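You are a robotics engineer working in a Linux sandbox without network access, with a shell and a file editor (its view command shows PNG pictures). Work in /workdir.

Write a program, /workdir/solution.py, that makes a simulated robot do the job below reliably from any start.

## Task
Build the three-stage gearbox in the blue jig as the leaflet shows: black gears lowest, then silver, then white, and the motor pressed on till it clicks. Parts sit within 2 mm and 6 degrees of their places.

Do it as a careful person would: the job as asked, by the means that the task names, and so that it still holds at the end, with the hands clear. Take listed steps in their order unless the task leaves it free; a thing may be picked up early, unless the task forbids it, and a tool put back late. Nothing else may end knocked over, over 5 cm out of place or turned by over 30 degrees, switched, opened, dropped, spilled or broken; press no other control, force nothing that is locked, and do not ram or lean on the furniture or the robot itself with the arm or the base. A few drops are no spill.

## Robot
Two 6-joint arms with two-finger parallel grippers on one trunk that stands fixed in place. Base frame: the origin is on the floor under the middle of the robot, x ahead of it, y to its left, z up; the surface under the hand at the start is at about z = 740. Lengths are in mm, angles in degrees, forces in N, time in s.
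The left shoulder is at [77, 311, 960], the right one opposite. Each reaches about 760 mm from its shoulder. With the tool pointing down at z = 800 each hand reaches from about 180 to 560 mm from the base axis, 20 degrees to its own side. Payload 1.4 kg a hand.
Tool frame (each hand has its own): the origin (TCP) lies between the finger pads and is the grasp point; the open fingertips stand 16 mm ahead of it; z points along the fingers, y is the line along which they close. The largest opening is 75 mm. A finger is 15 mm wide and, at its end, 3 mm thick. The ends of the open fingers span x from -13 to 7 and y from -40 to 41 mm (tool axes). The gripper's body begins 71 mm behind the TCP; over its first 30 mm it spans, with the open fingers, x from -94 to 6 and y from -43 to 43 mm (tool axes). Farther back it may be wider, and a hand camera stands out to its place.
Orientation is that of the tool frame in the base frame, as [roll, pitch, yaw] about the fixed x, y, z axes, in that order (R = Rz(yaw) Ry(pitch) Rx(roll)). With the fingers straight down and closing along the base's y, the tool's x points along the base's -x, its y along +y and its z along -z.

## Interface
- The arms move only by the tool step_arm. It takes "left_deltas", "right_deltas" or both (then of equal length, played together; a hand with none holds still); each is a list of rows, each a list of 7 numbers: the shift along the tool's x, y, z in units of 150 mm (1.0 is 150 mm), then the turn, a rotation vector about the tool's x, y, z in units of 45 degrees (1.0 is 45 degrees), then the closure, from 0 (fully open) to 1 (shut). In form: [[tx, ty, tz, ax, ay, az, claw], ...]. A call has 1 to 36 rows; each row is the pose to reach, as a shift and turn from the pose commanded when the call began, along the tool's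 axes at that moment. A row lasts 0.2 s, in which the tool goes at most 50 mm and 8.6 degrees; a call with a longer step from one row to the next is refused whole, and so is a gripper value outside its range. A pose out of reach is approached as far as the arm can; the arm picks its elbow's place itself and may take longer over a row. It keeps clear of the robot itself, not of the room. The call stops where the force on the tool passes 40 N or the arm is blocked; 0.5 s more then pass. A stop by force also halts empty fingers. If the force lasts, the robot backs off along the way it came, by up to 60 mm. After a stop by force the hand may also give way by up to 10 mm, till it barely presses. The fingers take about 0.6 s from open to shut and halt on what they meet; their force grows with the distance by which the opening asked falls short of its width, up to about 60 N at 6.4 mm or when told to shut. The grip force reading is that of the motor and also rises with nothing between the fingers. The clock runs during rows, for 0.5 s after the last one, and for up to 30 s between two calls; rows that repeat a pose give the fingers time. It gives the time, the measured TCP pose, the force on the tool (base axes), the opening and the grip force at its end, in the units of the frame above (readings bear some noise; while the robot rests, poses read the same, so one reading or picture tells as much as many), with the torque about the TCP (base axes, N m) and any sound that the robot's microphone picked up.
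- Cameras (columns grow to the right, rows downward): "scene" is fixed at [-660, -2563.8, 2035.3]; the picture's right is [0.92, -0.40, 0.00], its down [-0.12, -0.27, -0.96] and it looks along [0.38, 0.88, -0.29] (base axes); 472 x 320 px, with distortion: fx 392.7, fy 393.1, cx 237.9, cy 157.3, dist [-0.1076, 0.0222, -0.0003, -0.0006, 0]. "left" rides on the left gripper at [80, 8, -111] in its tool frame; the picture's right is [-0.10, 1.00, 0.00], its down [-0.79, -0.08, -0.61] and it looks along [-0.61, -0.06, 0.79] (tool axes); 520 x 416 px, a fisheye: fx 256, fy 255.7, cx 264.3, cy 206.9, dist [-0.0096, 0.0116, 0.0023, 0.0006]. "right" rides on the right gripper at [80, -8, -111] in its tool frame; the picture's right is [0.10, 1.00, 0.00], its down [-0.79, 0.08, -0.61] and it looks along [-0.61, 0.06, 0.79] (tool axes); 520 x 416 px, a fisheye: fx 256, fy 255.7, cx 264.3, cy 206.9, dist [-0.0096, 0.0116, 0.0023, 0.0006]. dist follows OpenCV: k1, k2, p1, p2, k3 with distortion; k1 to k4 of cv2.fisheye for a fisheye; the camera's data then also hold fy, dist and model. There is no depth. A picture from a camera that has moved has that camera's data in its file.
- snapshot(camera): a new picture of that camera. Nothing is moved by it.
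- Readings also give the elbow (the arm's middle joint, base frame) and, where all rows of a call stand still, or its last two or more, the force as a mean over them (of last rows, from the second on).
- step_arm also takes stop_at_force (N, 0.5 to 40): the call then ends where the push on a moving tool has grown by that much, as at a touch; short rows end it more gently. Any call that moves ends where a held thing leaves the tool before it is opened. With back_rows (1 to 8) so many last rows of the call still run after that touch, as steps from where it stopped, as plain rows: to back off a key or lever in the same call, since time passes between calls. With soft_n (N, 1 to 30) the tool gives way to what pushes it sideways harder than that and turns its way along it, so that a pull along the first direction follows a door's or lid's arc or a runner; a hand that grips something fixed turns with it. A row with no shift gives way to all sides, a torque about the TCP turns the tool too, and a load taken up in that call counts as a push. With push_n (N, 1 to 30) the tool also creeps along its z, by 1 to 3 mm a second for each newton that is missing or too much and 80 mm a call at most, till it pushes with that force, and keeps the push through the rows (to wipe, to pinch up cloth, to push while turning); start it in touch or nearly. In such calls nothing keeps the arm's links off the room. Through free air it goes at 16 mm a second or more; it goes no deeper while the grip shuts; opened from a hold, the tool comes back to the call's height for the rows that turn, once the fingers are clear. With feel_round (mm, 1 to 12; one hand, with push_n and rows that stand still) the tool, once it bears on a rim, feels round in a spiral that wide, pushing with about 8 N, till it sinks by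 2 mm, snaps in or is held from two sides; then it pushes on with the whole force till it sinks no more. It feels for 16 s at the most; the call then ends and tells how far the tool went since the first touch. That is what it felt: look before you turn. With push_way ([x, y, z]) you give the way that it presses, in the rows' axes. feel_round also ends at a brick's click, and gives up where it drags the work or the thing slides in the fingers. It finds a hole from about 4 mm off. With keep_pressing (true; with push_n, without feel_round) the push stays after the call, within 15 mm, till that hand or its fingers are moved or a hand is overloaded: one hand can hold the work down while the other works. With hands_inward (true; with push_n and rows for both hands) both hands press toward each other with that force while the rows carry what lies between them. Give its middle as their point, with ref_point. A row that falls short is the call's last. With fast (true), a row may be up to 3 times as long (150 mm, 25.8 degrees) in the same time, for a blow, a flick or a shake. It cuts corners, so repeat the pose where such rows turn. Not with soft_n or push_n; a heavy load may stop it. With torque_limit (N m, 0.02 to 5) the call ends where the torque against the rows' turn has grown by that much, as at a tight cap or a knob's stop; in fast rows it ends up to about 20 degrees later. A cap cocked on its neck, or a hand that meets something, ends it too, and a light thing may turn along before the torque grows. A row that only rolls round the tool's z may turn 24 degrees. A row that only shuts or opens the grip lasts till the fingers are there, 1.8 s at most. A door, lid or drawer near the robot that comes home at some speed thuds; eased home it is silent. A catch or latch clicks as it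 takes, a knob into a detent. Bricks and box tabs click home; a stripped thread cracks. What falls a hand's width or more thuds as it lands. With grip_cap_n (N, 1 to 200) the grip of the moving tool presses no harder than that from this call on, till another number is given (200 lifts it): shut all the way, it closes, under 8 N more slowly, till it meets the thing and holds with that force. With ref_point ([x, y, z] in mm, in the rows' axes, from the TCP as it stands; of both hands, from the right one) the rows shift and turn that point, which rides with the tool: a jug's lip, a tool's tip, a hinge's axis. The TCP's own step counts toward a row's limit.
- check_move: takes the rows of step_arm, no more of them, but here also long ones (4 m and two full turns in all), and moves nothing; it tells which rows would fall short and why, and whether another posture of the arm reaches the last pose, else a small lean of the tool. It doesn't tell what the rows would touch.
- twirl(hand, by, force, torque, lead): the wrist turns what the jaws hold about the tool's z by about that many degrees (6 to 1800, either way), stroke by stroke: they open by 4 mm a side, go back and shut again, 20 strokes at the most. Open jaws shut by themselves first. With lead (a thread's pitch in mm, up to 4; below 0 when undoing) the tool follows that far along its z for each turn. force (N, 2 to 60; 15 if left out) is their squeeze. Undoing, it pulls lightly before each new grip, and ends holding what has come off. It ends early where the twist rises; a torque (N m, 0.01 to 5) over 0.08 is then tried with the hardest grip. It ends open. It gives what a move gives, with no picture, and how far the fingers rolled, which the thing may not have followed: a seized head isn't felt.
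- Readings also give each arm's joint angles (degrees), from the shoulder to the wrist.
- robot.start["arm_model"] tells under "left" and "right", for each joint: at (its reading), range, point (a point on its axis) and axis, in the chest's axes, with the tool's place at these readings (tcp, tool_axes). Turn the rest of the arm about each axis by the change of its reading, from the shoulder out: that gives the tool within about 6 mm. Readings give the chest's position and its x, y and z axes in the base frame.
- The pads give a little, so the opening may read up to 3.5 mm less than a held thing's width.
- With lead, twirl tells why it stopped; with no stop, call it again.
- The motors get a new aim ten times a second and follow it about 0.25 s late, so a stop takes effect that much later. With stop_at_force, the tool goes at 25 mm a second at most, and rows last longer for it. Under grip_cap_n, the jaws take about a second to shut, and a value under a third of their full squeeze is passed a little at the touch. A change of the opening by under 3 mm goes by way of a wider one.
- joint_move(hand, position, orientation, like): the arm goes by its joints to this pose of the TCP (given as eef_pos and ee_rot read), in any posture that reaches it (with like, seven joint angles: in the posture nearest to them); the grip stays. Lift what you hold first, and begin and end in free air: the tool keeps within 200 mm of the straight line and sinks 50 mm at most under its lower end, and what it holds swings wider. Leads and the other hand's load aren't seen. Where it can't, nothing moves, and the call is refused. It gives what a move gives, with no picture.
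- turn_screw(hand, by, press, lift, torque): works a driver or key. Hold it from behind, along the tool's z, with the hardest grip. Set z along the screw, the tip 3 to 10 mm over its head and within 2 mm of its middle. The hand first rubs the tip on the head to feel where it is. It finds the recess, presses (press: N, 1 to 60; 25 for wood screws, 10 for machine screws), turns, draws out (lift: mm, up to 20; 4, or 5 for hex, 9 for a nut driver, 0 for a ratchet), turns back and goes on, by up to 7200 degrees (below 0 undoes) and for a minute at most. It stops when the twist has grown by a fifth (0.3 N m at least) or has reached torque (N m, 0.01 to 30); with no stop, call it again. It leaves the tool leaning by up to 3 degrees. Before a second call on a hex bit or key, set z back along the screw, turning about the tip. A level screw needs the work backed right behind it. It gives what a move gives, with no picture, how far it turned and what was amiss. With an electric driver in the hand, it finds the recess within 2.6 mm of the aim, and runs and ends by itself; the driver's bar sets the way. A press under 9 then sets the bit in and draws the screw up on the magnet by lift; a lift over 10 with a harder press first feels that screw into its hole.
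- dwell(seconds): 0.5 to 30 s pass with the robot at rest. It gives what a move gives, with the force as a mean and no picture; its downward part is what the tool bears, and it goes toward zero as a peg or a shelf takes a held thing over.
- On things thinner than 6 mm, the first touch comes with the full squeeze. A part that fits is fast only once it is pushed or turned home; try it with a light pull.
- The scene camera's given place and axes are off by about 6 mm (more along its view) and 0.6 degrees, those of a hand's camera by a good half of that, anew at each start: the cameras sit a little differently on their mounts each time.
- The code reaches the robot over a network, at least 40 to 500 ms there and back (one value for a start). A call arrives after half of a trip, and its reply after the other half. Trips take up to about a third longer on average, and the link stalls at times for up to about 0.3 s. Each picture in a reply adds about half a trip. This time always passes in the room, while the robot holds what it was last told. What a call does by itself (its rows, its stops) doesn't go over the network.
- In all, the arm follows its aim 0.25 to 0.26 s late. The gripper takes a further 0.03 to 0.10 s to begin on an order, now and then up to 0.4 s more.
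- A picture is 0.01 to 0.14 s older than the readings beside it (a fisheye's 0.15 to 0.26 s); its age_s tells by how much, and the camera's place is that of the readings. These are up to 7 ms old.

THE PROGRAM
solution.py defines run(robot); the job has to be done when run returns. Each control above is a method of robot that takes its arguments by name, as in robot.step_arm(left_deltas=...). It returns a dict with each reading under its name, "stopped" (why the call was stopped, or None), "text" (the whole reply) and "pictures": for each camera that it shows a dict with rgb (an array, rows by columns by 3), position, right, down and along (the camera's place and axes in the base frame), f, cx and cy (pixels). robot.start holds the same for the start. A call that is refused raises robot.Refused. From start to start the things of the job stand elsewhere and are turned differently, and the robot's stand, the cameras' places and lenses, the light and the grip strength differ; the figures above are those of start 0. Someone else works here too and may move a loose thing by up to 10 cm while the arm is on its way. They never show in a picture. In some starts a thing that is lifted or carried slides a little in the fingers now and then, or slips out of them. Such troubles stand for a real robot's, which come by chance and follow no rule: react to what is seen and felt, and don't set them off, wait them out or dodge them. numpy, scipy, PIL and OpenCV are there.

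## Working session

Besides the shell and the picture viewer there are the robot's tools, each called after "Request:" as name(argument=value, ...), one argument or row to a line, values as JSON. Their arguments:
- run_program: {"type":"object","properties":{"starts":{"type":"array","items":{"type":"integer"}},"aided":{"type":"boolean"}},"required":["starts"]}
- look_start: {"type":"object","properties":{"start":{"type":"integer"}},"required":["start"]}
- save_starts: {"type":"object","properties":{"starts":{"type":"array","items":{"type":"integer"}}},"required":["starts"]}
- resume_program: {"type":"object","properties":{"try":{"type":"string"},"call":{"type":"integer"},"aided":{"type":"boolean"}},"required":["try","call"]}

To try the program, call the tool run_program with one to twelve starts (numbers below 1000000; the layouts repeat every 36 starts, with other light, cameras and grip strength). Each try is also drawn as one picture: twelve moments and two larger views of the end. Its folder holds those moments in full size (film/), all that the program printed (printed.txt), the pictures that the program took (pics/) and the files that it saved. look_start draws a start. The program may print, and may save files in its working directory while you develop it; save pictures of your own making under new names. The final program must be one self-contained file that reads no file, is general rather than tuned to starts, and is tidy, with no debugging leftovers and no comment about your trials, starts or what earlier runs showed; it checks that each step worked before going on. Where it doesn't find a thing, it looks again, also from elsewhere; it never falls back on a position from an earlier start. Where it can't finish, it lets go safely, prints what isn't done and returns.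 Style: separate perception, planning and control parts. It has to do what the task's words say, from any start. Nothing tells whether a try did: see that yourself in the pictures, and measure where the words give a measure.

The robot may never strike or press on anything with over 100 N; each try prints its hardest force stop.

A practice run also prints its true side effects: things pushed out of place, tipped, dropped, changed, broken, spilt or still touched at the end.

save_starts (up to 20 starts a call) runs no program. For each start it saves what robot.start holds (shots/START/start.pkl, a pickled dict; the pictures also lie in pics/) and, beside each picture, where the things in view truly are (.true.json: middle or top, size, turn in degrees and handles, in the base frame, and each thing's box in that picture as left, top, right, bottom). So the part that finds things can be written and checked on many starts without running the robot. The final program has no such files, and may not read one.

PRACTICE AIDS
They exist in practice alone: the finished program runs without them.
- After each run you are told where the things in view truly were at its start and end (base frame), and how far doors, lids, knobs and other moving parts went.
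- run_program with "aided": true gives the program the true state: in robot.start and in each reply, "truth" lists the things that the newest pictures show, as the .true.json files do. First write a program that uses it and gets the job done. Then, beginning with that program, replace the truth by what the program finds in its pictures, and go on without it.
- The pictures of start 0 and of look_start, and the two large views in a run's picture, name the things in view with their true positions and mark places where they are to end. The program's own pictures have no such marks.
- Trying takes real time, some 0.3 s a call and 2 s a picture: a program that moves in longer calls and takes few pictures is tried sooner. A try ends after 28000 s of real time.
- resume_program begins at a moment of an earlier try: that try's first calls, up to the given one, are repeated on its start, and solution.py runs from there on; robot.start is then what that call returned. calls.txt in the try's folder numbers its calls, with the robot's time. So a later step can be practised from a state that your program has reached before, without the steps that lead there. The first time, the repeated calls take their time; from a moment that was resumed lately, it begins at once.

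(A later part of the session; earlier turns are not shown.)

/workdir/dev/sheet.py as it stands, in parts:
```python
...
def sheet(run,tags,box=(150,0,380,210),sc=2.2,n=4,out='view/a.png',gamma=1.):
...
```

```bash
cd /workdir/dev; cat base.py kin.py arm.py cam.py edge.py
```

```text
import numpy as np, cv2, time, pickle, json
from scipy.spatial.transform import Rotation as Rot

def rpy(a): return Rot.from_euler('xyz', a, degrees=True).as_matrix()
DOWN=np.diag([-1.,1.,-1.])
def tool_rot(yaw=0., pitch=0., az=None):
    """fingers down, turned by yaw about z, then leaned outward by pitch toward azimuth az"""
    az=yaw if az is None else az
    ax=np.array([np.sin(np.radians(az)),-np.cos(np.radians(az)),0])
    return Rot.from_rotvec(ax*np.radians(pitch)).as_matrix()@rpy([0,0,yaw])@DOWN
class Hand:
    def __init__(s,robot,name):
        s.r=robot; s.n=name; s.last=robot.start
        s.p=np.array(robot.start[name+'_eef_pos']); s.R=rpy(robot.start[name+'_ee_rot']); s.claw=0.
    def meas(s): return np.array(s.last[s.n+'_eef_pos']), rpy(s.last[s.n+'_ee_rot'])
    def rows(s,p,R,claw,step=40,turn=7.5,hold=0):
        d=s.R.T@(np.asarray(p)-s.p); w=Rot.from_matrix(s.R.T@R).as_rotvec(degrees=True)
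        n=int(max(1,np.ceil(np.linalg.norm(d)/step),np.ceil(np.linalg.norm(w)/turn)))
        rows=[[*(d*k/n/150),*(w*k/n/45),claw] for k in range(1,n+1)]
        rows+= [rows[-1]]*hold
        return [[float(v) for v in r] for r in rows]
    def go(s,p,R=None,claw=None,step=40,turn=7.5,hold=0,**kw):
        R=s.R if R is None else R
        if claw is not None: s.claw=claw
        t=time.time()
        s.last=s.r.step_arm(**{s.n+'_deltas':s.rows(p,R,s.claw,step,turn,hold)},**kw)
        s.p=np.array(p,float); s.R=R
        m,Rm=s.meas()
        print(s.n,'go',np.round(p,1),'err',np.round(m-s.p,1),np.round(Rot.from_matrix(Rm@R.T).as_rotvec(degrees=True),1),'F',s.last[s.n+'_force'],'w',s.last[s.n+'_gripper_width'],'stop',s.last['stopped'],'clk',s.last['clock'],'pics',list(s.last.get('pictures',{})),'%.1fs'%(time.time()-t))
        return s.last
import numpy as np
from scipy.spatial.transform import Rotation as Rot
def expm(w):
    t=np.linalg.norm(w)
    K=np.array([[0,-w[2],w[1]],[w[2],0,-w[0]],[-w[1],w[0],0]])
    if t<1e-9: return np.eye(3)+K
    return np.eye(3)+np.sin(t)/t*K+(1-np.cos(t))/t/t*K@K
class Kin:
    def __init__(s,start,name):
        m=start['arm_model'][name]; idx=[0,1,3,4,5,6]
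        s.at=np.array(m['at'])[idx]; s.rng=np.array(m['range'])[idx]
        s.pt=np.array(m['point'])[idx]+[0,0,960.]; s.ax=np.array(m['axis'])[idx]; s.ax/=np.linalg.norm(s.ax,axis=1)[:,None]
        s.tcp=np.array(m['tcp'])+[0,0,960.]; s.R0=Rot.from_matrix(np.array(m['tool_axes']).T).as_matrix()
    def fk(s,q,jac=False):
        R=np.eye(3); t=np.zeros(3); A=[];P=[]
        for i in range(6):
            A.append(R@s.ax[i]); P.append(R@s.pt[i]+t)
            Ri=expm(s.ax[i]*np.radians(q[i]-s.at[i]))
            t=t+R@(s.pt[i]-Ri@s.pt[i]); R=R@Ri
        p=R@s.tcp+t; R=R@s.R0
        if not jac: return p,R
        A=np.array(A);P=np.array(P)
        return p,R,np.vstack([np.cross(A,p-P).T*np.pi/180,A.T])
    def ik(s,p,R,q):
        q=np.array(q,float)
        for _ in range(60):
            pp,RR,J=s.fk(q,True)
            e=np.r_[p-pp,Rot.from_matrix(R@RR.T).as_rotvec(degrees=True)]
            if np.abs(e).max()<1e-4: break
            d=np.linalg.solve(J.T@J+1e-4*np.eye(6),J.T@e); d*=min(1,15/np.abs(d).max()); q=np.clip(q+d,s.rng[:,0],s.rng[:,1])
        return q,np.abs(e).max()
IDX=[0,1,3,4,5,6]
np.set_printoptions(precision=2,suppress=True,linewidth=200)
class Arm:
    def __init__(s,robot,n):
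        s.r=robot; s.n=n; s.K=Kin(robot.start,n); s.q=s.K.at.copy(); s.claw=0.; s.last=robot.start; s.side=1 if n=='left' else -1
    def rows(s,qs,claw=None):
        p0,R0=s.K.fk(s.q); out=[]
        for q in qs:
            p,R=s.K.fk(q); out.append([*map(float,R0.T@(p-p0)/150),*map(float,Rot.from_matrix(R0.T@R).as_rotvec(degrees=True)/45),float(s.claw)])
        return out
    def play(s,qs,**kw):
        for i in range(0,len(qs),36):
            s.last=s.r.step_arm(**{s.n+'_deltas':s.rows(qs[i:i+36])},**kw); s.q=np.array(qs[i:i+36][-1])
        return s.last
    def line(s,q0,q1,step=40,turn=7):
        for n in range(1,80):
            qs=[q0+(q1-q0)*k/n for k in range(n+1)]; F=[s.K.fk(q) for q in qs]
            if all(np.linalg.norm(a[0]-b[0])<step and np.degrees(Rot.from_matrix(a[1].T@b[1]).magnitude())<turn for a,b in zip(F,F[1:])): return qs[1:]
    def qm(s):
        q=np.array(s.last[s.n+'_joint angles'])[IDX]; p,R,J=s.K.fk(q,True)
        e=np.r_[np.array(s.last[s.n+'_eef_pos'])-p,Rot.from_matrix(rpy(s.last[s.n+'_ee_rot'])@R.T).as_rotvec(degrees=True)]
        W=np.diag([1/.08]*3+[1/.05]*3); A=np.vstack([W@J,np.eye(6)/.03])
        return q+np.linalg.lstsq(A,np.r_[W@e,np.zeros(6)],rcond=None)[0]
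    def pm(s): return np.array(s.last[s.n+'_eef_pos'])
    def az(s,p): return np.degrees(np.arctan2(p[1]-s.side*300,p[0]-60))
def slim(r): return {k:v for k,v in r.items() if k not in('pictures','truth','text')}
DZ=np.array([.35,1.2,-.8,-.65,.65,.65])
def settle(a,q):
    return [q+DZ*am*(-1)**i for i,am in enumerate(np.linspace(1.6,.8,5)) for _ in range(2)]+[q]
def moveto(a,p,R,fine=True):
    q,e=a.K.ik(np.array(p,float),R,a.q)
    if e>.01 or q[2]<22: return None
    a.play(a.line(a.q,q)+(settle(a,q) if fine else [q]))
    return q
def viewpose(a,T,yaw,pitch,ang,d):
    """camera d from T, seen ang degrees off the tool's z (toward the fingers)"""
    R=tool_rot(yaw,pitch); ray=R@np.array([-np.sin(np.radians(ang)),0,np.cos(np.radians(ang))])
    return np.array(T)-d*ray-R@np.array([80,8*a.side,-111.]),R
import numpy as np, cv2
class Cam:
    def __init__(s,pic):
        s.rgb=pic.get('rgb'); s.f=pic['f']; s.fy=pic.get('fy',pic['f']); s.cx=pic['cx']; s.cy=pic['cy']; s.k=np.array(pic['dist'])[:4]
        R=np.array([pic['right'],pic['down'],pic['along']],float).T; u,_,v=np.linalg.svd(R); s.R=u@v; s.p=np.array(pic['position'],float)
    def projc(s,X):
        r=np.hypot(X[...,0],X[...,1])+1e-9; t=np.arctan2(r,X[...,2]); t2=t*t
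        d=t*(1+t2*(s.k[0]+t2*(s.k[1]+t2*(s.k[2]+t2*s.k[3]))))/r
        return np.stack([s.cx+s.f*d*X[...,0],s.cy+s.fy*d*X[...,1]],-1)
    def proj(s,X): return s.projc((np.asarray(X,float)-s.p)@s.R)
    def rayc(s,uv):
        uv=np.asarray(uv,float); x=(uv[...,0]-s.cx)/s.f; y=(uv[...,1]-s.cy)/s.fy; d=np.hypot(x,y)+1e-9; t=d.copy()
        for _ in range(8):
            t2=t*t; t=d/(1+t2*(s.k[0]+t2*(s.k[1]+t2*(s.k[2]+t2*s.k[3]))))
        return np.stack([x/d*np.sin(t),y/d*np.sin(t),np.cos(t)],-1)
    def onz(s,uv,z):
        r=s.rayc(uv)@s.R.T; return s.p+r*((z-s.p[2])/r[...,2])[...,None]
import numpy as np, cv2
from scipy.spatial.transform import Rotation as Rot
from scipy.optimize import least_squares
from cam import Cam
class Solid:
    """tubes rows: x,y,ri,ro,z0,z1 ; boxes rows: x,y,hx,hy,z0,z1"""
    def __init__(s,tubes,boxes=(),skip=()):
        s.t=np.array(tubes,float).reshape(-1,6); s.b=np.array(boxes,float).reshape(-1,6); s.skip=set(skip)
    def hides(s,eye,P,e=.12):
        D=eye-P; out=np.zeros(len(P),bool)
        if len(s.t):
            x,y,ri,ro,z0,z1=s.t.T[:,None,:]
            px=P[:,:1]-x; py=P[:,1:2]-y; dx,dy,dz=D.T[:,:,None]; dz=np.where(abs(dz)<1e-9,1e-9,dz)
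            ta=(z0+e-P[:,2:])/dz; tb=(z1-e-P[:,2:])/dz
            A=dx*dx+dy*dy+1e-12; B=px*dx+py*dy; C=px*px+py*py
            disc=B*B-A*(C-(ro-e)**2); sq=np.sqrt(np.maximum(disc,0))
            a=np.maximum(np.maximum(np.minimum(ta,tb),(-B-sq)/A),0); b=np.minimum(np.minimum(np.maximum(ta,tb),(-B+sq)/A),1)
            far=np.maximum(C+a*(2*B+A*a),C+b*(2*B+A*b))
            out|=((disc>0)&(b>a)&(far>(ri+e)**2)).any(1)
        for x,y,hx,hy,z0,z1 in s.b:
            Dd=np.where(abs(D)<1e-9,1e-9,D); t0=(np.array([x-hx,y-hy,z0])+e-P)/Dd; t1=(np.array([x+hx,y+hy,z1])-e-P)/Dd
            out|=np.maximum(np.minimum(t0,t1).max(1),0)<np.minimum(np.maximum(t0,t1).min(1),1)
        return out
    def pts(s,d):
        al=np.vstack([s.t,s.b])[d[:,0].astype(int)]
        return np.c_[al[:,0]+al[:,2]*d[:,1]+al[:,3]*d[:,2],al[:,1]+al[:,2]*d[:,3]+al[:,3]*d[:,4],al[:,4]+(al[:,5]-al[:,4])*d[:,5]]
    def samples(s,eye,step=1.5):
        ds=[];Ts=[]
        for i,(x,y,ri,ro,z0,z1) in enumerate(s.t):
            for inner,r in((1,ri),(0,ro)):
                if r<=0: continue
                n=max(8,int(2*np.pi*r/step)); a=np.arange(n)*2*np.pi/n; c,sn=np.cos(a),np.sin(a)
                for zf in(0,1):
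                    if (i,'io'[1-inner]+'bt'[zf]) in s.skip: continue
                    ds.append(np.c_[np.full(n,i),c*inner,c*(1-inner),sn*inner,sn*(1-inner),np.full(n,zf)]); Ts.append(np.c_[-sn,c,0*a])
            dd=np.hypot(eye[0]-x,eye[1]-y); n=int((z1-z0)/step)
            if dd>ro and n and (i,'s') not in s.skip:
                for sg in(-1,1):
                    a=np.arctan2(eye[1]-y,eye[0]-x)+sg*np.arccos(ro/dd); o=np.ones(n)
                    ds.append(np.c_[o*i,0*o,o*np.cos(a),0*o,o*np.sin(a),(np.arange(n)+.5)/n]); Ts.append(np.c_[0*o,0*o,o])
        for j,(x,y,hx,hy,z0,z1) in enumerate(s.b):
            i=j+len(s.t)
            for zf in(0,1):
                if (i,'o'+'bt'[zf]) in s.skip: continue
                for sg in(-1,1):
                    u=np.arange(-hx+4,hx-4,step*1.5)/hx; o=np.ones(len(u)); ds.append(np.c_[o*i,u,0*o,0*o,o*sg,o*zf]); Ts.append(np.c_[o,0*o,0*o])
                    u=np.arange(-hy+4,hy-4,step*1.5)/hy; o=np.ones(len(u)); ds.append(np.c_[o*i,o*sg,0*o,0*o,u,o*zf]); Ts.append(np.c_[0*o,o,0*o])
        d=np.vstack(ds); T=np.vstack(Ts); P=s.pts(d)
        keep=~s.hides(eye,P)
        Q=P+np.c_[0*d[:,:2],.3-.6*d[:,5]]
        r=np.hypot(Q[:,:1]-s.t[:,0],Q[:,1:2]-s.t[:,1])
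        keep&=~((r>np.where(s.t[:,2]>0,s.t[:,2]+.1,-1))&(r<s.t[:,3]-.1)&(Q[:,2:]>s.t[:,4])&(Q[:,2:]<s.t[:,5])).any(1)
        return d[keep],T[keep]
def feat(rgb,wl=.35):
    im=rgb.astype(np.float32); R,G,B=im[...,0],im[...,1],im[...,2]
    return np.dstack([G-(R+B)/2,(B-R)*.6,(R+G+B)/3*wl])
def profiles(F,uv,nrm,half,ds=.5):
    o=np.arange(-half-1,half+1+1e-6,ds); acc=0; tg=nrm[:,::-1]*[1,-1]
    for k in(-1,0,1):
        M=(uv[:,None]+k*tg[:,None]+o[None,:,None]*nrm[:,None]).astype(np.float32)
        acc=acc+cv2.remap(F,M,None,cv2.INTER_CUBIC,borderMode=cv2.BORDER_REPLICATE)
    k=int(round(1/ds)); return o[k:-k],(acc[:,2*k:]-acc[:,:-2*k])/6
def pick(o,g,sig):
    g=np.linalg.norm(g,axis=2)
    pk=np.zeros_like(g,bool); pk[:,1:-1]=(g[:,1:-1]>=g[:,:-2])&(g[:,1:-1]>g[:,2:])
    sc=np.where(pk,g*np.exp(-.5*(o/sig)**2),0); j=np.clip(sc.argmax(1),1,len(o)-2); i=np.arange(len(g))
    a,b,c=g[i,j-1],g[i,j],g[i,j+1]; off=o[j]+(o[1]-o[0])*np.clip(.5*(a-c)/(a-2*b+c-1e-9),-1,1)
    return off,np.where(sc.max(1)>0,b,0)
def normals(cam,X,T):
    uv=cam.proj(X); t=cam.proj(X+.1*T)-uv; l=np.linalg.norm(t,axis=1); t/=l[:,None]+1e-12
    return uv,t[:,::-1]*[1,-1],l
def inview(uv):
    u,v=uv.T
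    fing=((abs(u-200)<25)|(abs(u-335)<25))&(v>160)|((v>185)&((u<215)|(u>315)))|(v>280)
    return (u>4)&(u<515)&(v>4)&(np.hypot(u-264,v-207)<265)&~fing
class View:
    def __init__(s,pic): s.cam=Cam(pic); s.F=feat(pic['rgb']); s.R0=s.cam.R.copy(); s.p0=s.cam.p.copy(); s.x=np.zeros(6)
    def set(s,x): s.x=np.array(x); s.cam.R=Rot.from_rotvec(x[:3],degrees=True).as_matrix()@s.R0; s.cam.p=s.p0+x[3:]
    def sample(s,sol,Ro,po,step=1.5):
        d,T=sol.samples(Ro.T@(s.cam.p-po),step); uv,n,l=normals(s.cam,sol.pts(d)@Ro.T+po,T@Ro.T); k=inview(uv)
        return d[k],uv[k],n[k]
    def coarse(s,sol,Ro,po,rad=30):
        for rad in (rad,6):
            d,uv,n=s.sample(sol,Ro,po); Fb=cv2.GaussianBlur(s.F,(0,0),1.2); gx=cv2.Sobel(Fb,-1,1,0)/8; gy=cv2.Sobel(Fb,-1,0,1)/8
            best=(0,)
            for ro in (-3,0,3):
              c=uv.mean(0); Rr=Rot.from_euler('z',ro,degrees=True).as_matrix()[:2,:2]; uv2=(uv-c)@Rr.T+c
              sh=np.mgrid[-rad:rad+1:1,-rad:rad+1:1].reshape(2,-1).T; M=(uv2[None,::2]+sh[:,None]).astype(np.float32)
              g=cv2.remap(gx,M,None,0)*n[::2,:1]+cv2.remap(gy,M,None,0)*n[::2,1:]
              sc=np.sqrt(np.linalg.norm(g,axis=2)).mean(1)
              if sc.max()>best[0]: best=(sc.max(),uv2+sh[sc.argmax()])
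            X=sol.pts(d)@Ro.T+po; t=s.x[3:].copy()
            def f(w): s.set(np.r_[w,t]); return (s.cam.proj(X)-best[1]).ravel()
            f(least_squares(f,s.x[:3]).x)
    def draw(s,sol,Ro,po,sc=3,half=75,gamma=.8):
        d,uv,n=s.sample(sol,Ro,po); c=np.clip(((uv.max(0)+uv.min(0))/2).astype(int),half,[520-half,416-half]); x0,y0=c-half
        im=(255*(s.cam.rgb[y0:y0+2*half,x0:x0+2*half,::-1]/255.)**gamma).astype(np.uint8); im=cv2.resize(im,None,fx=sc,fy=sc,interpolation=cv2.INTER_CUBIC)
        for p in ((uv-[x0,y0]+.5)*sc-.5): cv2.circle(im,(int(round(p[0])),int(round(p[1]))),1,(0,0,255),-1)
        return np.ascontiguousarray(im[::-1,::-1])
def fitmulti(views,make,par,free,Ro,po,sigs=(4,3,2,1.5,1,1),psig=6.):
    par=dict(par)
    for sig in sigs:
        sol=make(par); obs=[]
        for v in views:
            d,uv,n=v.sample(sol,Ro,po); o,g=profiles(v.F,uv,n,int(2.5*sig)+1); off,st=pick(o,g,sig)
            obs.append((d,uv+off[:,None]*n,n,np.sqrt(np.clip(st/6,0,1))))
        x0=np.r_[[par[k] for k in free],np.concatenate([v.x for v in views])]; nf=len(free)
        def f(x):
            sol=make({**par,**dict(zip(free,x))}); out=[(x[:nf]-x0[:nf])*.3]
            for i,(v,(d,t,n,w)) in enumerate(zip(views,obs)):
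                v.set(x[nf+6*i:nf+6*i+6]); out+=[((v.cam.proj(sol.pts(d)@Ro.T+po)-t)*n).sum(1)*w,v.x[:3]*.1,v.x[3:]/psig*.3]
            return np.concatenate(out)
        r=least_squares(f,x0,loss='cauchy',f_scale=max(.35,sig/3),max_nfev=12); res=f(r.x); par.update(zip(free,r.x))
    return par,np.median(abs(res))
```

View /workdir/start0/pics/000_scene.png

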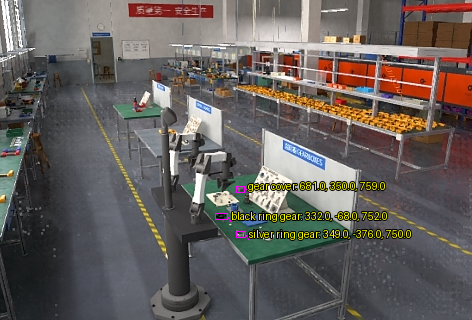

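View /workdir/start0/pics/000_right.png

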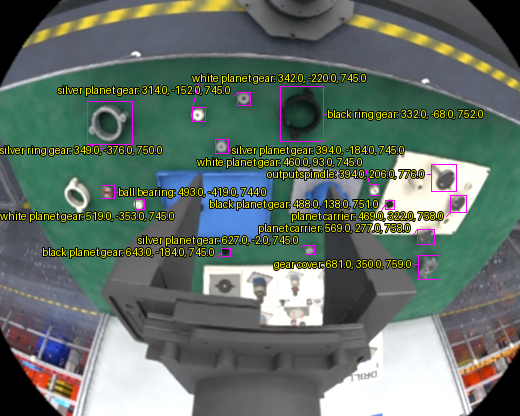

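```bash
cd /workdir; cat dev/g2.py dev/g6.py dev/truth.py dev/sheet.py dev/up.py; python3 dev/truth.py 0; python3 -c "
import pickle,pprint
s=pickle.load(open('shots/0/start.pkl','rb'))
pprint.pprint(s['arm_model'],width=200,compact=True)
print({k:v for k,v in s['pictures']['right'].items() if k!='rgb'})
"; ls view
```

```text
from g1 import *
def jig(p): 
    z=p['t']; h=p['h']
    return Solid([(0,0,p['ri'],p['ro'],z,h)]+[(s*p['e'],0,0,p['re'],z,h) for s in(-1,1)]+[(a*p['sx'],b*p['sy'],0,p['rs'],z,z+1) for a in(-1,1) for b in(-1,1)],[(0,0,p['hx'],p['hy'],0,z)],skip=[(0,'ib')]+[(i,'ob') for i in range(3,7)])
def cover(p): 
    h=p['h']
    return Solid([(0,0,p['ri'],p['ro'],h-p['f'],h),(0,0,0,p['rn'],0,h-p['f']-p['m']),(0,0,0,p['rm'],h-p['f']-p['m'],h-p['f'])]+[(s*34,0,0,6.5,h-p['f'],h) for s in(-1,1)],skip=[(0,'ib')])
def carrier(p):
    h=p['h']
    return Solid([(0,0,0,p['ro'],h-p['f'],h),(0,0,0,p['rn'],0,h-p['f'])]+[(p['e']*np.cos(a+p['a']),p['e']*np.sin(a+p['a']),0,p['rp'],h,h+p['hp']) for a in np.radians([0,120,240])])
def motor(p):
    h=p['h']
    return Solid([(0,0,0,p['ro'],p['z0'],p['z1']),(0,0,0,p['rb'],p['z1'],h),(0,0,0,p['rt'],h,h+p['ht'])]+[(s*34,0,0,6.5,p['z0'],p['z1']) for s in(-1,1)])
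def tube(p): return Solid([(0,0,p['ri'],p['ro'],0,p['h'])])
if __name__=='__main__':
    V=L('009_start0','jig')
    for v in V: v.set([1.3,.8,-1.6,-3,0,-1])
    v=V[1]; print(v.cam.onz([[385-(213)/2.2,220-(1245-968)/2.2],[385-431/2.2,220-(1207-968)/2.2]],792))
    print(v.cam.onz([[385-(155)/2.2,220-(1217-968)/2.2],[385-425/2.2,220-(1175-968)/2.2],[385-170/2.2,220-(1415-968)/2.2]],748))
    ims=go(L('009_start9','cover')[:5],cover,dict(h=34,ri=12,ro=29,f=8,rn=12,m=5,rm=16),['h','ri','ro','f','rn'],55,[315,226,740],sc=2.6)
    ims+=go(L('009_start1','spindle')[2:],carrier,dict(h=51,ro=21.5,f=4,rn=4,e=15,a=0,rp=2,hp=8),['h','ro','f','rn','e','a','hp'],-82,[366,-279,740],sc=3.9,half=50)
    ims+=go(L('009_start20','carrier')[:5],carrier,dict(h=14.5,ro=21.5,f=4,rn=7.5,e=15,a=0,rp=2,hp=8),['ro','f','e','a','hp'],-165,[301,458,740],sc=3.9,half=50,gamma=.6)
    go(L('009_start0','bearing'),tube,dict(ri=4,ro=11.5,h=7),['ri','ro','h'],0,[493,-419,740])
    go(L('009_start0','planet'),tube,dict(ri=2,ro=8,h=10),['ri','ro','h'],0,[342,-220,740])
    go(L('009_start0','white ring'),ring,dict(ri=22.5,ro=28,h=15,e=34,re=6.5,rd=2,hd=4),['ri','ro','h'],-20,[505,-510,740]) if 0 else 0
    cv2.imwrite('view/a.png',grid(ims,5))
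import sys,pickle; sys.path.insert(0,'dev')
from kin import *; from g5 import grav
def prep(s,n):
    out,st,Ro,po=pickle.load(open(f'dev/cal{s}.pkl','rb')); K=Kin(st,n); rows=[]
    D=[o for o in out if o[0]==n]
    from g5 import run
    x=np.zeros(6)
    for it in range(3):
        rows=[]
        for k,(_,q,qc,Rc,pc,m,R0,p0,rd,_x) in enumerate(D):
            if m>.28: continue
            p,R=K.fk(q); Rm=R.T@R0; pm=R.T@(p0-p); p,R,J=K.fk(q+x,True); Rcam=R@Rm; pcam=p+R@pm; c=po+[0,0,30]
            w=Rot.from_matrix(Rc@Rcam.T).as_rotvec(); v=pc-pcam+np.cross(w,c-pcam)
            Jc=np.vstack([J[:3]+np.cross(J[3:].T,c-p).T*np.pi/180,J[3:]])
            M=np.vstack([np.c_[np.cross(R.T,c-pcam).T*np.pi/180,R],np.c_[R,0*R]])
            ray=(c-pcam)/np.linalg.norm(c-pcam); W=np.eye(6); W[:3,:3]-=.6*np.outer(ray,ray); W[3:,3:]*=2
            rows.append((W@np.r_[v,np.degrees(w)],W@Jc,W@M,W,q,qc,grav(K,q),k))
        A=np.vstack([np.c_[r[1],r[2],r[3]] for r in rows]); y=np.concatenate([r[0] for r in rows])
        if it<2: x=x+np.linalg.lstsq(np.vstack([A,np.diag([.1]*6+[2]*3+[.3]*3+[.01]*3+[.3]*3)]),np.r_[y,np.zeros(18)],rcond=None)[0][:6]
    return rows
DZ=np.array([.35,1.2,.8,.65,.65,.65])
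T={'g':lambda r:r[6]*10,'e':lambda r:(r[5]-r[4])/DZ,'b':lambda r:np.tanh(3*(r[5]-r[4])/DZ),'s':lambda r:np.tanh(r[6]*300+(r[5]-r[4])/DZ),'d':lambda r:np.sign(r[5]-r[4])*(r[7]%2),'k':lambda r:(r[4]-np.array([0,30,80,50,90,0]))/50,'c':lambda r:np.cos(np.radians(r[4]))}
P=[prep(s,n) for s in(0,36,1,37) for n in('right','left')]
for terms in('','g','ge','gb','gd','ged','gbd','geb','ges','gek','gekc'):
    res=[];X=[]
    for rows in P:
        A=np.vstack([np.c_[r[1],r[2],r[3],*[r[1]*T[t](r) for t in terms]] for r in rows]); y=np.concatenate([r[0] for r in rows])
        Rg=np.diag([.1]*6+[1]*3+[.1]*3+[.01]*3+[.3]*3+[.5]*6*len(terms)); w=np.ones(len(y))
        for _ in range(5):
            H=np.linalg.inv((A.T*w)@A+Rg**2); x=H@(A.T*w)@y; e=y-A@x; w=1/(1+(e/.7)**2)
        loo=[]
        for i in range(len(rows)):
            sl=slice(6*i,6*i+6); loo.append(np.linalg.solve(np.eye(6)-A[sl]@H@(A[sl].T*w[sl]),e[sl]))
        res+=loo; X.append(x[18:])
    print(terms,np.median(abs(np.array(res)),0)*1.48,np.mean(X,0),'sd',np.std(X,0) if len(terms)==2 else '')
# stiffness
for n in('right','left'):
  for s in (0,1,36):
    out,st,Ro,po=pickle.load(open(f'dev/cal{s}.pkl','rb')); K=Kin(st,n); tau=[];dq=[]
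    for o in out:
        if o[0]!=n: continue
        J=K.fk(o[1],True)[2]; tau.append(J[:3].T@o[8][n+'_force']*180/np.pi/1000+J[3:].T@o[8][n+'_wrist_torque']); dq.append(np.radians(o[1]-o[2]))
    tau=np.array(tau);dq=np.array(dq); f=[np.polyfit(dq[:,j],tau[:,j],1) for j in range(6)]
    print(n,s,'kp',np.array(f)[:,0],'bias',np.array(f)[:,1],'res',np.array([np.std(tau[:,j]-np.polyval(f[j],dq[:,j])) for j in range(6)]),'dz',np.degrees(abs(dq[1::2]).mean(0)),'mid',np.degrees(dq[::2].mean(0)))
import json,glob,sys,collections
for s in map(int,sys.argv[1:]):
    th={}
    for f in glob.glob(f'shots/{s}/pics/*.true.json'):
        for t in json.load(open(f))['things']:
            th[(t['name'],tuple(t['centre']))]=t
    print('start',s,len(th))
    for k in sorted(th):
        t=th[k]; print('   ',t['name'],[int(v) for v in t['centre']],[int(v) for v in t['size']],int(t['yaw']),t['tilt'],t['foot_top_z'], {a:b for a,b in t.items() if a not in('name','centre','size','yaw','tilt','foot_top_z','box')} or '')
import sys,pickle; sys.path.insert(0,'dev')
from plot import *
def sheet(run,tags,box=(150,0,380,210),sc=2.2,n=4,out='view/a.png',gamma=1.):
    log,st=pickle.load(open(f'runs/{run}/log.pkl','rb')); ims=[]
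    for i,l in enumerate(log):
        if l[0] in tags and l[2] is not None:
            im=l[2]['rgb'][box[1]:box[3],box[0]:box[2],::-1]
            im=(255*(im/255.)**gamma).astype(np.uint8)
            im=cv2.resize(im,None,fx=sc,fy=sc,interpolation=cv2.INTER_CUBIC); im=np.ascontiguousarray(im[::-1,::-1]); cv2.putText(im,str(i),(5,20),0,.7,(0,255,255),2); ims.append(im)
    cv2.imwrite(out,grid(ims,n))
import sys, cv2
# up.py out scale in [x0 y0 x1 y1]
im=cv2.imread(sys.argv[3]); s=float(sys.argv[2])
if len(sys.argv)>4:
    x0,y0,x1,y1=map(int,sys.argv[4:8]); im=im[y0:y1,x0:x1]
cv2.imwrite(sys.argv[1],cv2.resize(im,None,fx=s,fy=s,interpolation=cv2.INTER_CUBIC))
start 0 16
    ball bearing [493, -419, 744] [26, 26, 8] 112 0 [740.0, 748.0] 
    black planet gear [488, 138, 751] [15, 15, 10] 33 0 [746.0, 756.0] 
    black planet gear [518, -230, 749] [15, 15, 10] -10 0 [744.0, 754.0] 
    black planet gear [643, -184, 745] [15, 15, 10] -140 0 [740.0, 750.0] 
    black ring gear [332, -68, 752] [81, 58, 23] 169 0 [740.0, 763.0] 
    gear cover [681, 350, 759] [81, 58, 39] 10 0 [740.0, 779.0] 
    output spindle [394, 206, 776] [43, 43, 60] 76 0 [746.0, 806.0] 
    planet carrier [469, 322, 758] [43, 43, 24] 57 0 [746.0, 769.0] 
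    planet carrier [569, 277, 758] [43, 43, 24] -47 0 [746.0, 769.0] 
    silver planet gear [314, -152, 745] [15, 15, 10] -64 0 [740.0, 750.0] 
    silver planet gear [394, -184, 745] [15, 15, 10] 106 0 [740.0, 750.0] 
    silver planet gear [627, -2, 745] [15, 15, 10] 75 0 [740.0, 750.0] 
    silver ring gear [349, -376, 750] [81, 58, 20] -75 0 [740.0, 760.0] 
    white planet gear [342, -220, 745] [15, 15, 10] 42 0 [740.0, 750.0] 
    white planet gear [460, 93, 745] [15, 15, 10] -136 0 [740.0, 750.0] 
    white planet gear [519, -353, 745] [15, 15, 10] -23 0 [740.0, 750.0] 
{'left': {'at': [-32.05, 5.43, 0.0, 91.35, 83.23, 90.4, -31.58],
          'axis': [[0.0, 0.0, -1.0], [-0.5307, 0.8476, 0.0], [0.0, 0.0, 0.0], [-0.5307, 0.8476, 0.0], [-0.5307, 0.8476, 0.0], [0.8476, 0.5307, -0.0002], [0.0039, -0.0058, 1.0]],
          'point': [[60.0, 300.0, -40.9], [77.0, 310.6, 0.0], [77.0, 310.6, 0.0], [98.1, 323.9, 262.8], [310.4, 456.7, 293.5], [343.8, 477.7, 219.5], [310.2, 456.9, 184.2]],
          'range': [[-148.0, 173.0], [-88.0, 118.0], [0.0, 0.0], [2.0, 175.0], [-88.0, 88.0], [2.0, 178.0], [-118.0, 118.0]],
          'slides': [False, False, False, False, False, False, False],
          'tcp': [265.7, 457.3, 53.3],
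          'tool_axes': [[-1.0, -0.0082, 0.0038], [-0.0082, 1.0, 0.0058], [-0.0039, 0.0058, -1.0]]},
 'right': {'at': [30.3, 14.14, 0.0, 84.03, 81.6, 90.27, 29.58],
           'axis': [[0.0, 0.0, 1.0], [-0.5045, 0.8634, 0.0], [0.0, 0.0, 0.0], [-0.5045, 0.8634, 0.0], [-0.5045, 0.8634, 0.0], [-0.8634, -0.5045, -0.0039], [0.0058, -0.002, -1.0]],
           'point': [[60.0, -300.0, -40.9], [77.3, -289.9, 0.0], [77.3, -289.9, 0.0], [133.0, -257.3, 256.0], [349.7, -130.7, 280.5], [384.1, -110.6, 206.7], [350.2, -130.6, 171.2]],
           'range': [[-148.0, 173.0], [-88.0, 118.0], [0.0, 0.0], [2.0, 175.0], [-88.0, 88.0], [2.0, 178.0], [-118.0, 118.0]],
           'slides': [False, False, False, False, False, False, False],
           'tcp': [306.9, -131.4, 40.0],
           'tool_axes': [[-0.9999, -0.0126, -0.0057], [-0.0125, 0.9999, -0.0021], [0.0058, -0.002, -1.0]]}}
{'position': array([ 226.1, -140.7, 1110.5]), 'right': array([-0.109 ,  0.9941, -0.0031]), 'down': array([0.7822, 0.0876, 0.6168]), 'along': array([ 0.6134,  0.0648, -0.7871]), 'f': 256.0, 'cx': 264.3, 'cy': 206.9, 'fy': 255.7, 'dist': array([-0.0096,  0.0116,  0.0023,  0.0006]), 'model': 'fisheye', 'age_s': 0.215}
a.png
a1.png
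a2.png
a3.png
a4.png
b.png
c.png
cal0.png
cal1.png
cal36.png
cal37.png
```

```bash
cd /workdir; python3 -c "
import pickle,sys
sys.path.insert(0,'dev')
for r in ['009_start0','009_start1','009_start9','009_start20']:
    log,st=pickle.load(open(f'runs/{r}/log.pkl','rb'))
    print(r,[ (i,l[0]) for i,l in enumerate(log)])
"; cat dev/g1.py dev/g3.py dev/plot.py
```

```text
009_start0 [(0, 'black ring'), (1, 'black ring'), (2, 'black ring'), (3, 'black ring'), (4, 'black ring'), (5, 'silver ring'), (6, 'silver ring'), (7, 'silver ring'), (8, 'silver ring'), (9, 'silver ring'), (10, 'silver ring'), (11, 'silver ring'), (12, 'bearing'), (13, 'bearing'), (14, 'bearing'), (15, 'bearing'), (16, 'bearing'), (17, 'bearing'), (18, 'white ring'), (19, 'white ring'), (20, 'white ring'), (21, 'white ring'), (22, 'planet'), (23, 'planet'), (24, 'planet'), (25, 'jig'), (26, 'jig'), (27, 'jig'), (28, 'jig'), (29, 'jig')]
009_start1 [(0, 'gripper'), (1, 'other'), (2, 'gripper'), (3, 'other'), (4, 'own'), (5, 'gripper'), (6, 'other'), (7, 'gripper'), (8, 'other'), (9, 'own'), (10, 'gripper'), (11, 'other'), (12, 'gripper'), (13, 'other'), (14, 'own'), (15, 'gripper'), (16, 'other'), (17, 'gripper'), (18, 'other'), (19, 'own'), (20, 'spindle'), (21, 'spindle'), (22, 'spindle'), (23, 'spindle'), (24, 'spindle'), (25, 'spindle'), (26, 'spindle'), (27, 'carrier'), (28, 'carrier'), (29, 'carrier')]
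009_start9 [(0, 'cover'), (1, 'cover'), (2, 'cover'), (3, 'cover'), (4, 'cover'), (5, 'cover'), (6, 'cover')]
009_start20 [(0, 'carrier'), (1, 'carrier'), (2, 'carrier'), (3, 'carrier'), (4, 'carrier'), (5, 'carrier'), (6, 'carrier'), (7, 'motor'), (8, 'motor'), (9, 'motor'), (10, 'motor'), (11, 'motor'), (12, 'motor'), (13, 'motor')]
import sys,pickle; sys.path.insert(0,'dev')
from edge import *; from plot import grid
np.set_printoptions(precision=2,suppress=True,linewidth=200)
Z=lambda a:Rot.from_euler('z',a,degrees=True).as_matrix()
def L(run,tag): return [View(l[2]) for l in pickle.load(open(f'runs/{run}/log.pkl','rb'))[0] if l[0]==tag and l[2] is not None]
def ring(p): return Solid([(0,0,p['ri'],p['ro'],0,p['h'])]+[t for s in(-1,1) for t in((s*p['e'],0,0,p['re'],0,p['h']),(s*p['e'],0,0,p['rd'],p['h'],p['h']+p['hd']))],skip=[(2,'ot'),(4,'ot')])
def go(views,make,par,free,yaw,po,**kw):
    Ro=Z(yaw); po=np.array(po,float)
    for v in views: v.coarse(make(par),Ro,po)
    fitmulti(views,make,par,[],Ro,po,sigs=(4,3))
    par,m=fitmulti(views,make,par,free,Ro,po)
    print({k:round(float(v),2) for k,v in par.items()},round(m,3)); print(np.array([v.x for v in views]))
    return [v.draw(make(par),Ro,po,**kw) for v in views]
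if __name__=='__main__':
    P=dict(ri=22.5,ro=28,h=15,e=34,re=6.5,rd=2,hd=4)
    ims=go(L('009_start0','silver ring'),ring,P,['ri','ro','h','re','rd'],-75,[349,-376,740],sc=2.6)
    ims+=go(L('009_start0','black ring'),ring,{**P,'h':18},['ri','ro','h','re'],169,[332,-68,740],sc=2.6,gamma=.6)[:3]
    cv2.imwrite('view/a.png',grid(ims,5))
from g2 import *
V=L('009_start0','jig')
for v in V: v.set([1.3,.8,-1.6,-3,0,-1])
ims=go(V,jig,dict(t=8,h=50,ri=20,ro=29,e=34,re=6.5,sx=54,sy=39,rs=3.5,hx=62,hy=47),['t','h','ri','re','sx','sy','rs','hx','hy'],91,[472,-2,740],sc=2.6,half=110)
cv2.imwrite('view/a.png',grid(ims,3))
import numpy as np, cv2
def plot(series,W=520,H=330,title=''):
    im=np.full((H,W,3),255,np.uint8)
    xs=np.concatenate([np.asarray(s[0],float) for s in series]); ys=np.concatenate([np.asarray(s[1],float) for s in series])
    x0,x1,y0,y1=xs.min(),xs.max()+1e-9,ys.min(),ys.max()+1e-9
    cols=[(200,0,0),(0,0,220),(0,150,0),(0,150,200),(150,0,150),(90,90,90)]
    for i,s in enumerate(series):
        P=np.c_[45+(np.asarray(s[0])-x0)/(x1-x0)*(W-55),H-25-(np.asarray(s[1])-y0)/(y1-y0)*(H-45)].astype(int)
        if len(s)<3: cv2.polylines(im,[P],False,cols[i%6],1,cv2.LINE_AA)
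        for p in P: cv2.circle(im,tuple(map(int,p)),2,cols[i%6],-1)
    for t,p in((f'{y0:.2f}',(0,H-25)),(f'{y1:.2f}',(0,25)),(f'{x0:.2f}',(45,H-8)),(f'{x1:.2f}',(W-55,H-8)),(title,(W//2-60,14))): cv2.putText(im,t,p,0,.42,(0,0,0))
    return im
def grid(ims,n):
    ims=list(ims); ims+=[np.zeros_like(ims[0])]*(-len(ims)%n)
    return np.vstack([np.hstack(ims[i:i+n]) for i in range(0,len(ims),n)])
```

```bash
cd /workdir; ls runs/004_start0/pics runs/005_start0/pics | head -60; ls runs/009_start0; python3 - <<'E'
import json,glob
f=sorted(glob.glob('shots/0/pics/*.true.json'))
print(f)
print(open(f[1]).read()[:1500])
E
```

```text
runs/004_start0/pics:
000_left.json
000_left.png
000_right.json
000_right.png
000_scene.json
000_scene.png
002_right.json
002_right.png

runs/005_start0/pics:
000_left.json
000_left.png
000_right.json
000_right.png
000_scene.json
000_scene.png
002_right.json
002_right.png
004_right.json
004_right.png
006_right.json
006_right.png
009_right.json
009_right.png
010_scene.json
010_scene.png
012_right.json
012_right.png
014_right.json
014_right.png
calls.txt
film
film.png
log.pkl
pics
printed.txt
solution.py
['shots/0/pics/000_left.true.json', 'shots/0/pics/000_right.true.json', 'shots/0/pics/000_scene.true.json']
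{"time_s": 0.0, "things": [{"name": "gear cover", "centre": [681.0, 350.0, 759.0], "size": [81.0, 58.0, 39.0], "yaw": 10.0, "tilt": 0, "foot_top_z": [740.0, 779.0], "box": [418, 255, 439, 279]}, {"name": "ball bearing", "centre": [493.0, -419.0, 744.0], "size": [26.0, 26.0, 8.0], "yaw": 112.0, "tilt": 0, "foot_top_z": [740.0, 748.0], "box": [101, 185, 114, 198]}, {"name": "output spindle", "centre": [394.0, 206.0, 776.0], "size": [43.0, 43.0, 60.0], "yaw": 76.0, "tilt": 0, "foot_top_z": [746.0, 806.0], "box": [431, 164, 456, 191]}, {"name": "black planet gear", "centre": [488.0, 138.0, 751.0], "size": [15.0, 15.0, 10.0], "yaw": 33.0, "tilt": 0, "foot_top_z": [746.0, 756.0], "box": [385, 200, 394, 209]}, {"name": "black planet gear", "centre": [643.0, -184.0, 745.0], "size": [15.0, 15.0, 10.0], "yaw": -140.0, "tilt": 0, "foot_top_z": [740.0, 750.0], "box": [221, 248, 230, 256]}, {"name": "black planet gear", "centre": [518.0, -230.0, 749.0], "size": [15.0, 15.0, 10.0], "yaw": -10.0, "tilt": 0, "foot_top_z": [744.0, 754.0]}, {"name": "black ring gear", "centre": [332.0, -68.0, 752.0], "size": [81.0, 58.0, 23.0], "yaw": 169.0, "tilt": 0, "foot_top_z": [740.0, 763.0], "box": [280, 86, 323, 141]}, {"name": "planet carrier", "centre": [469.0, 322.0, 758.0], "size": [43.0, 43.0, 24.0], "yaw": 57.0, "tilt": 0, "foot_top_z": [746.0, 769.0], "box": [450, 195, 466, 212]}, {"name": "silver planet gear", "centre": [627.0, -2.0, 745.0], "size": [15.0, 15.0, 10.0], "yaw": 75.0, "tilt": 0, "
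```

```bash
cd /workdir; python3 -c "
import sys; sys.path.insert(0,'dev')
from sheet import *
sheet('009_start20',['motor','carrier'],sc=1.7,n=5,out='view/a.png')
sheet('009_start1',['spindle','carrier'],sc=1.7,n=5,out='view/b.png')
sheet('009_start0',['jig','planet','white ring'],box=(120,0,420,230),sc=1.6,n=4,out='view/c.png')
"
```

```text
(no output)
```

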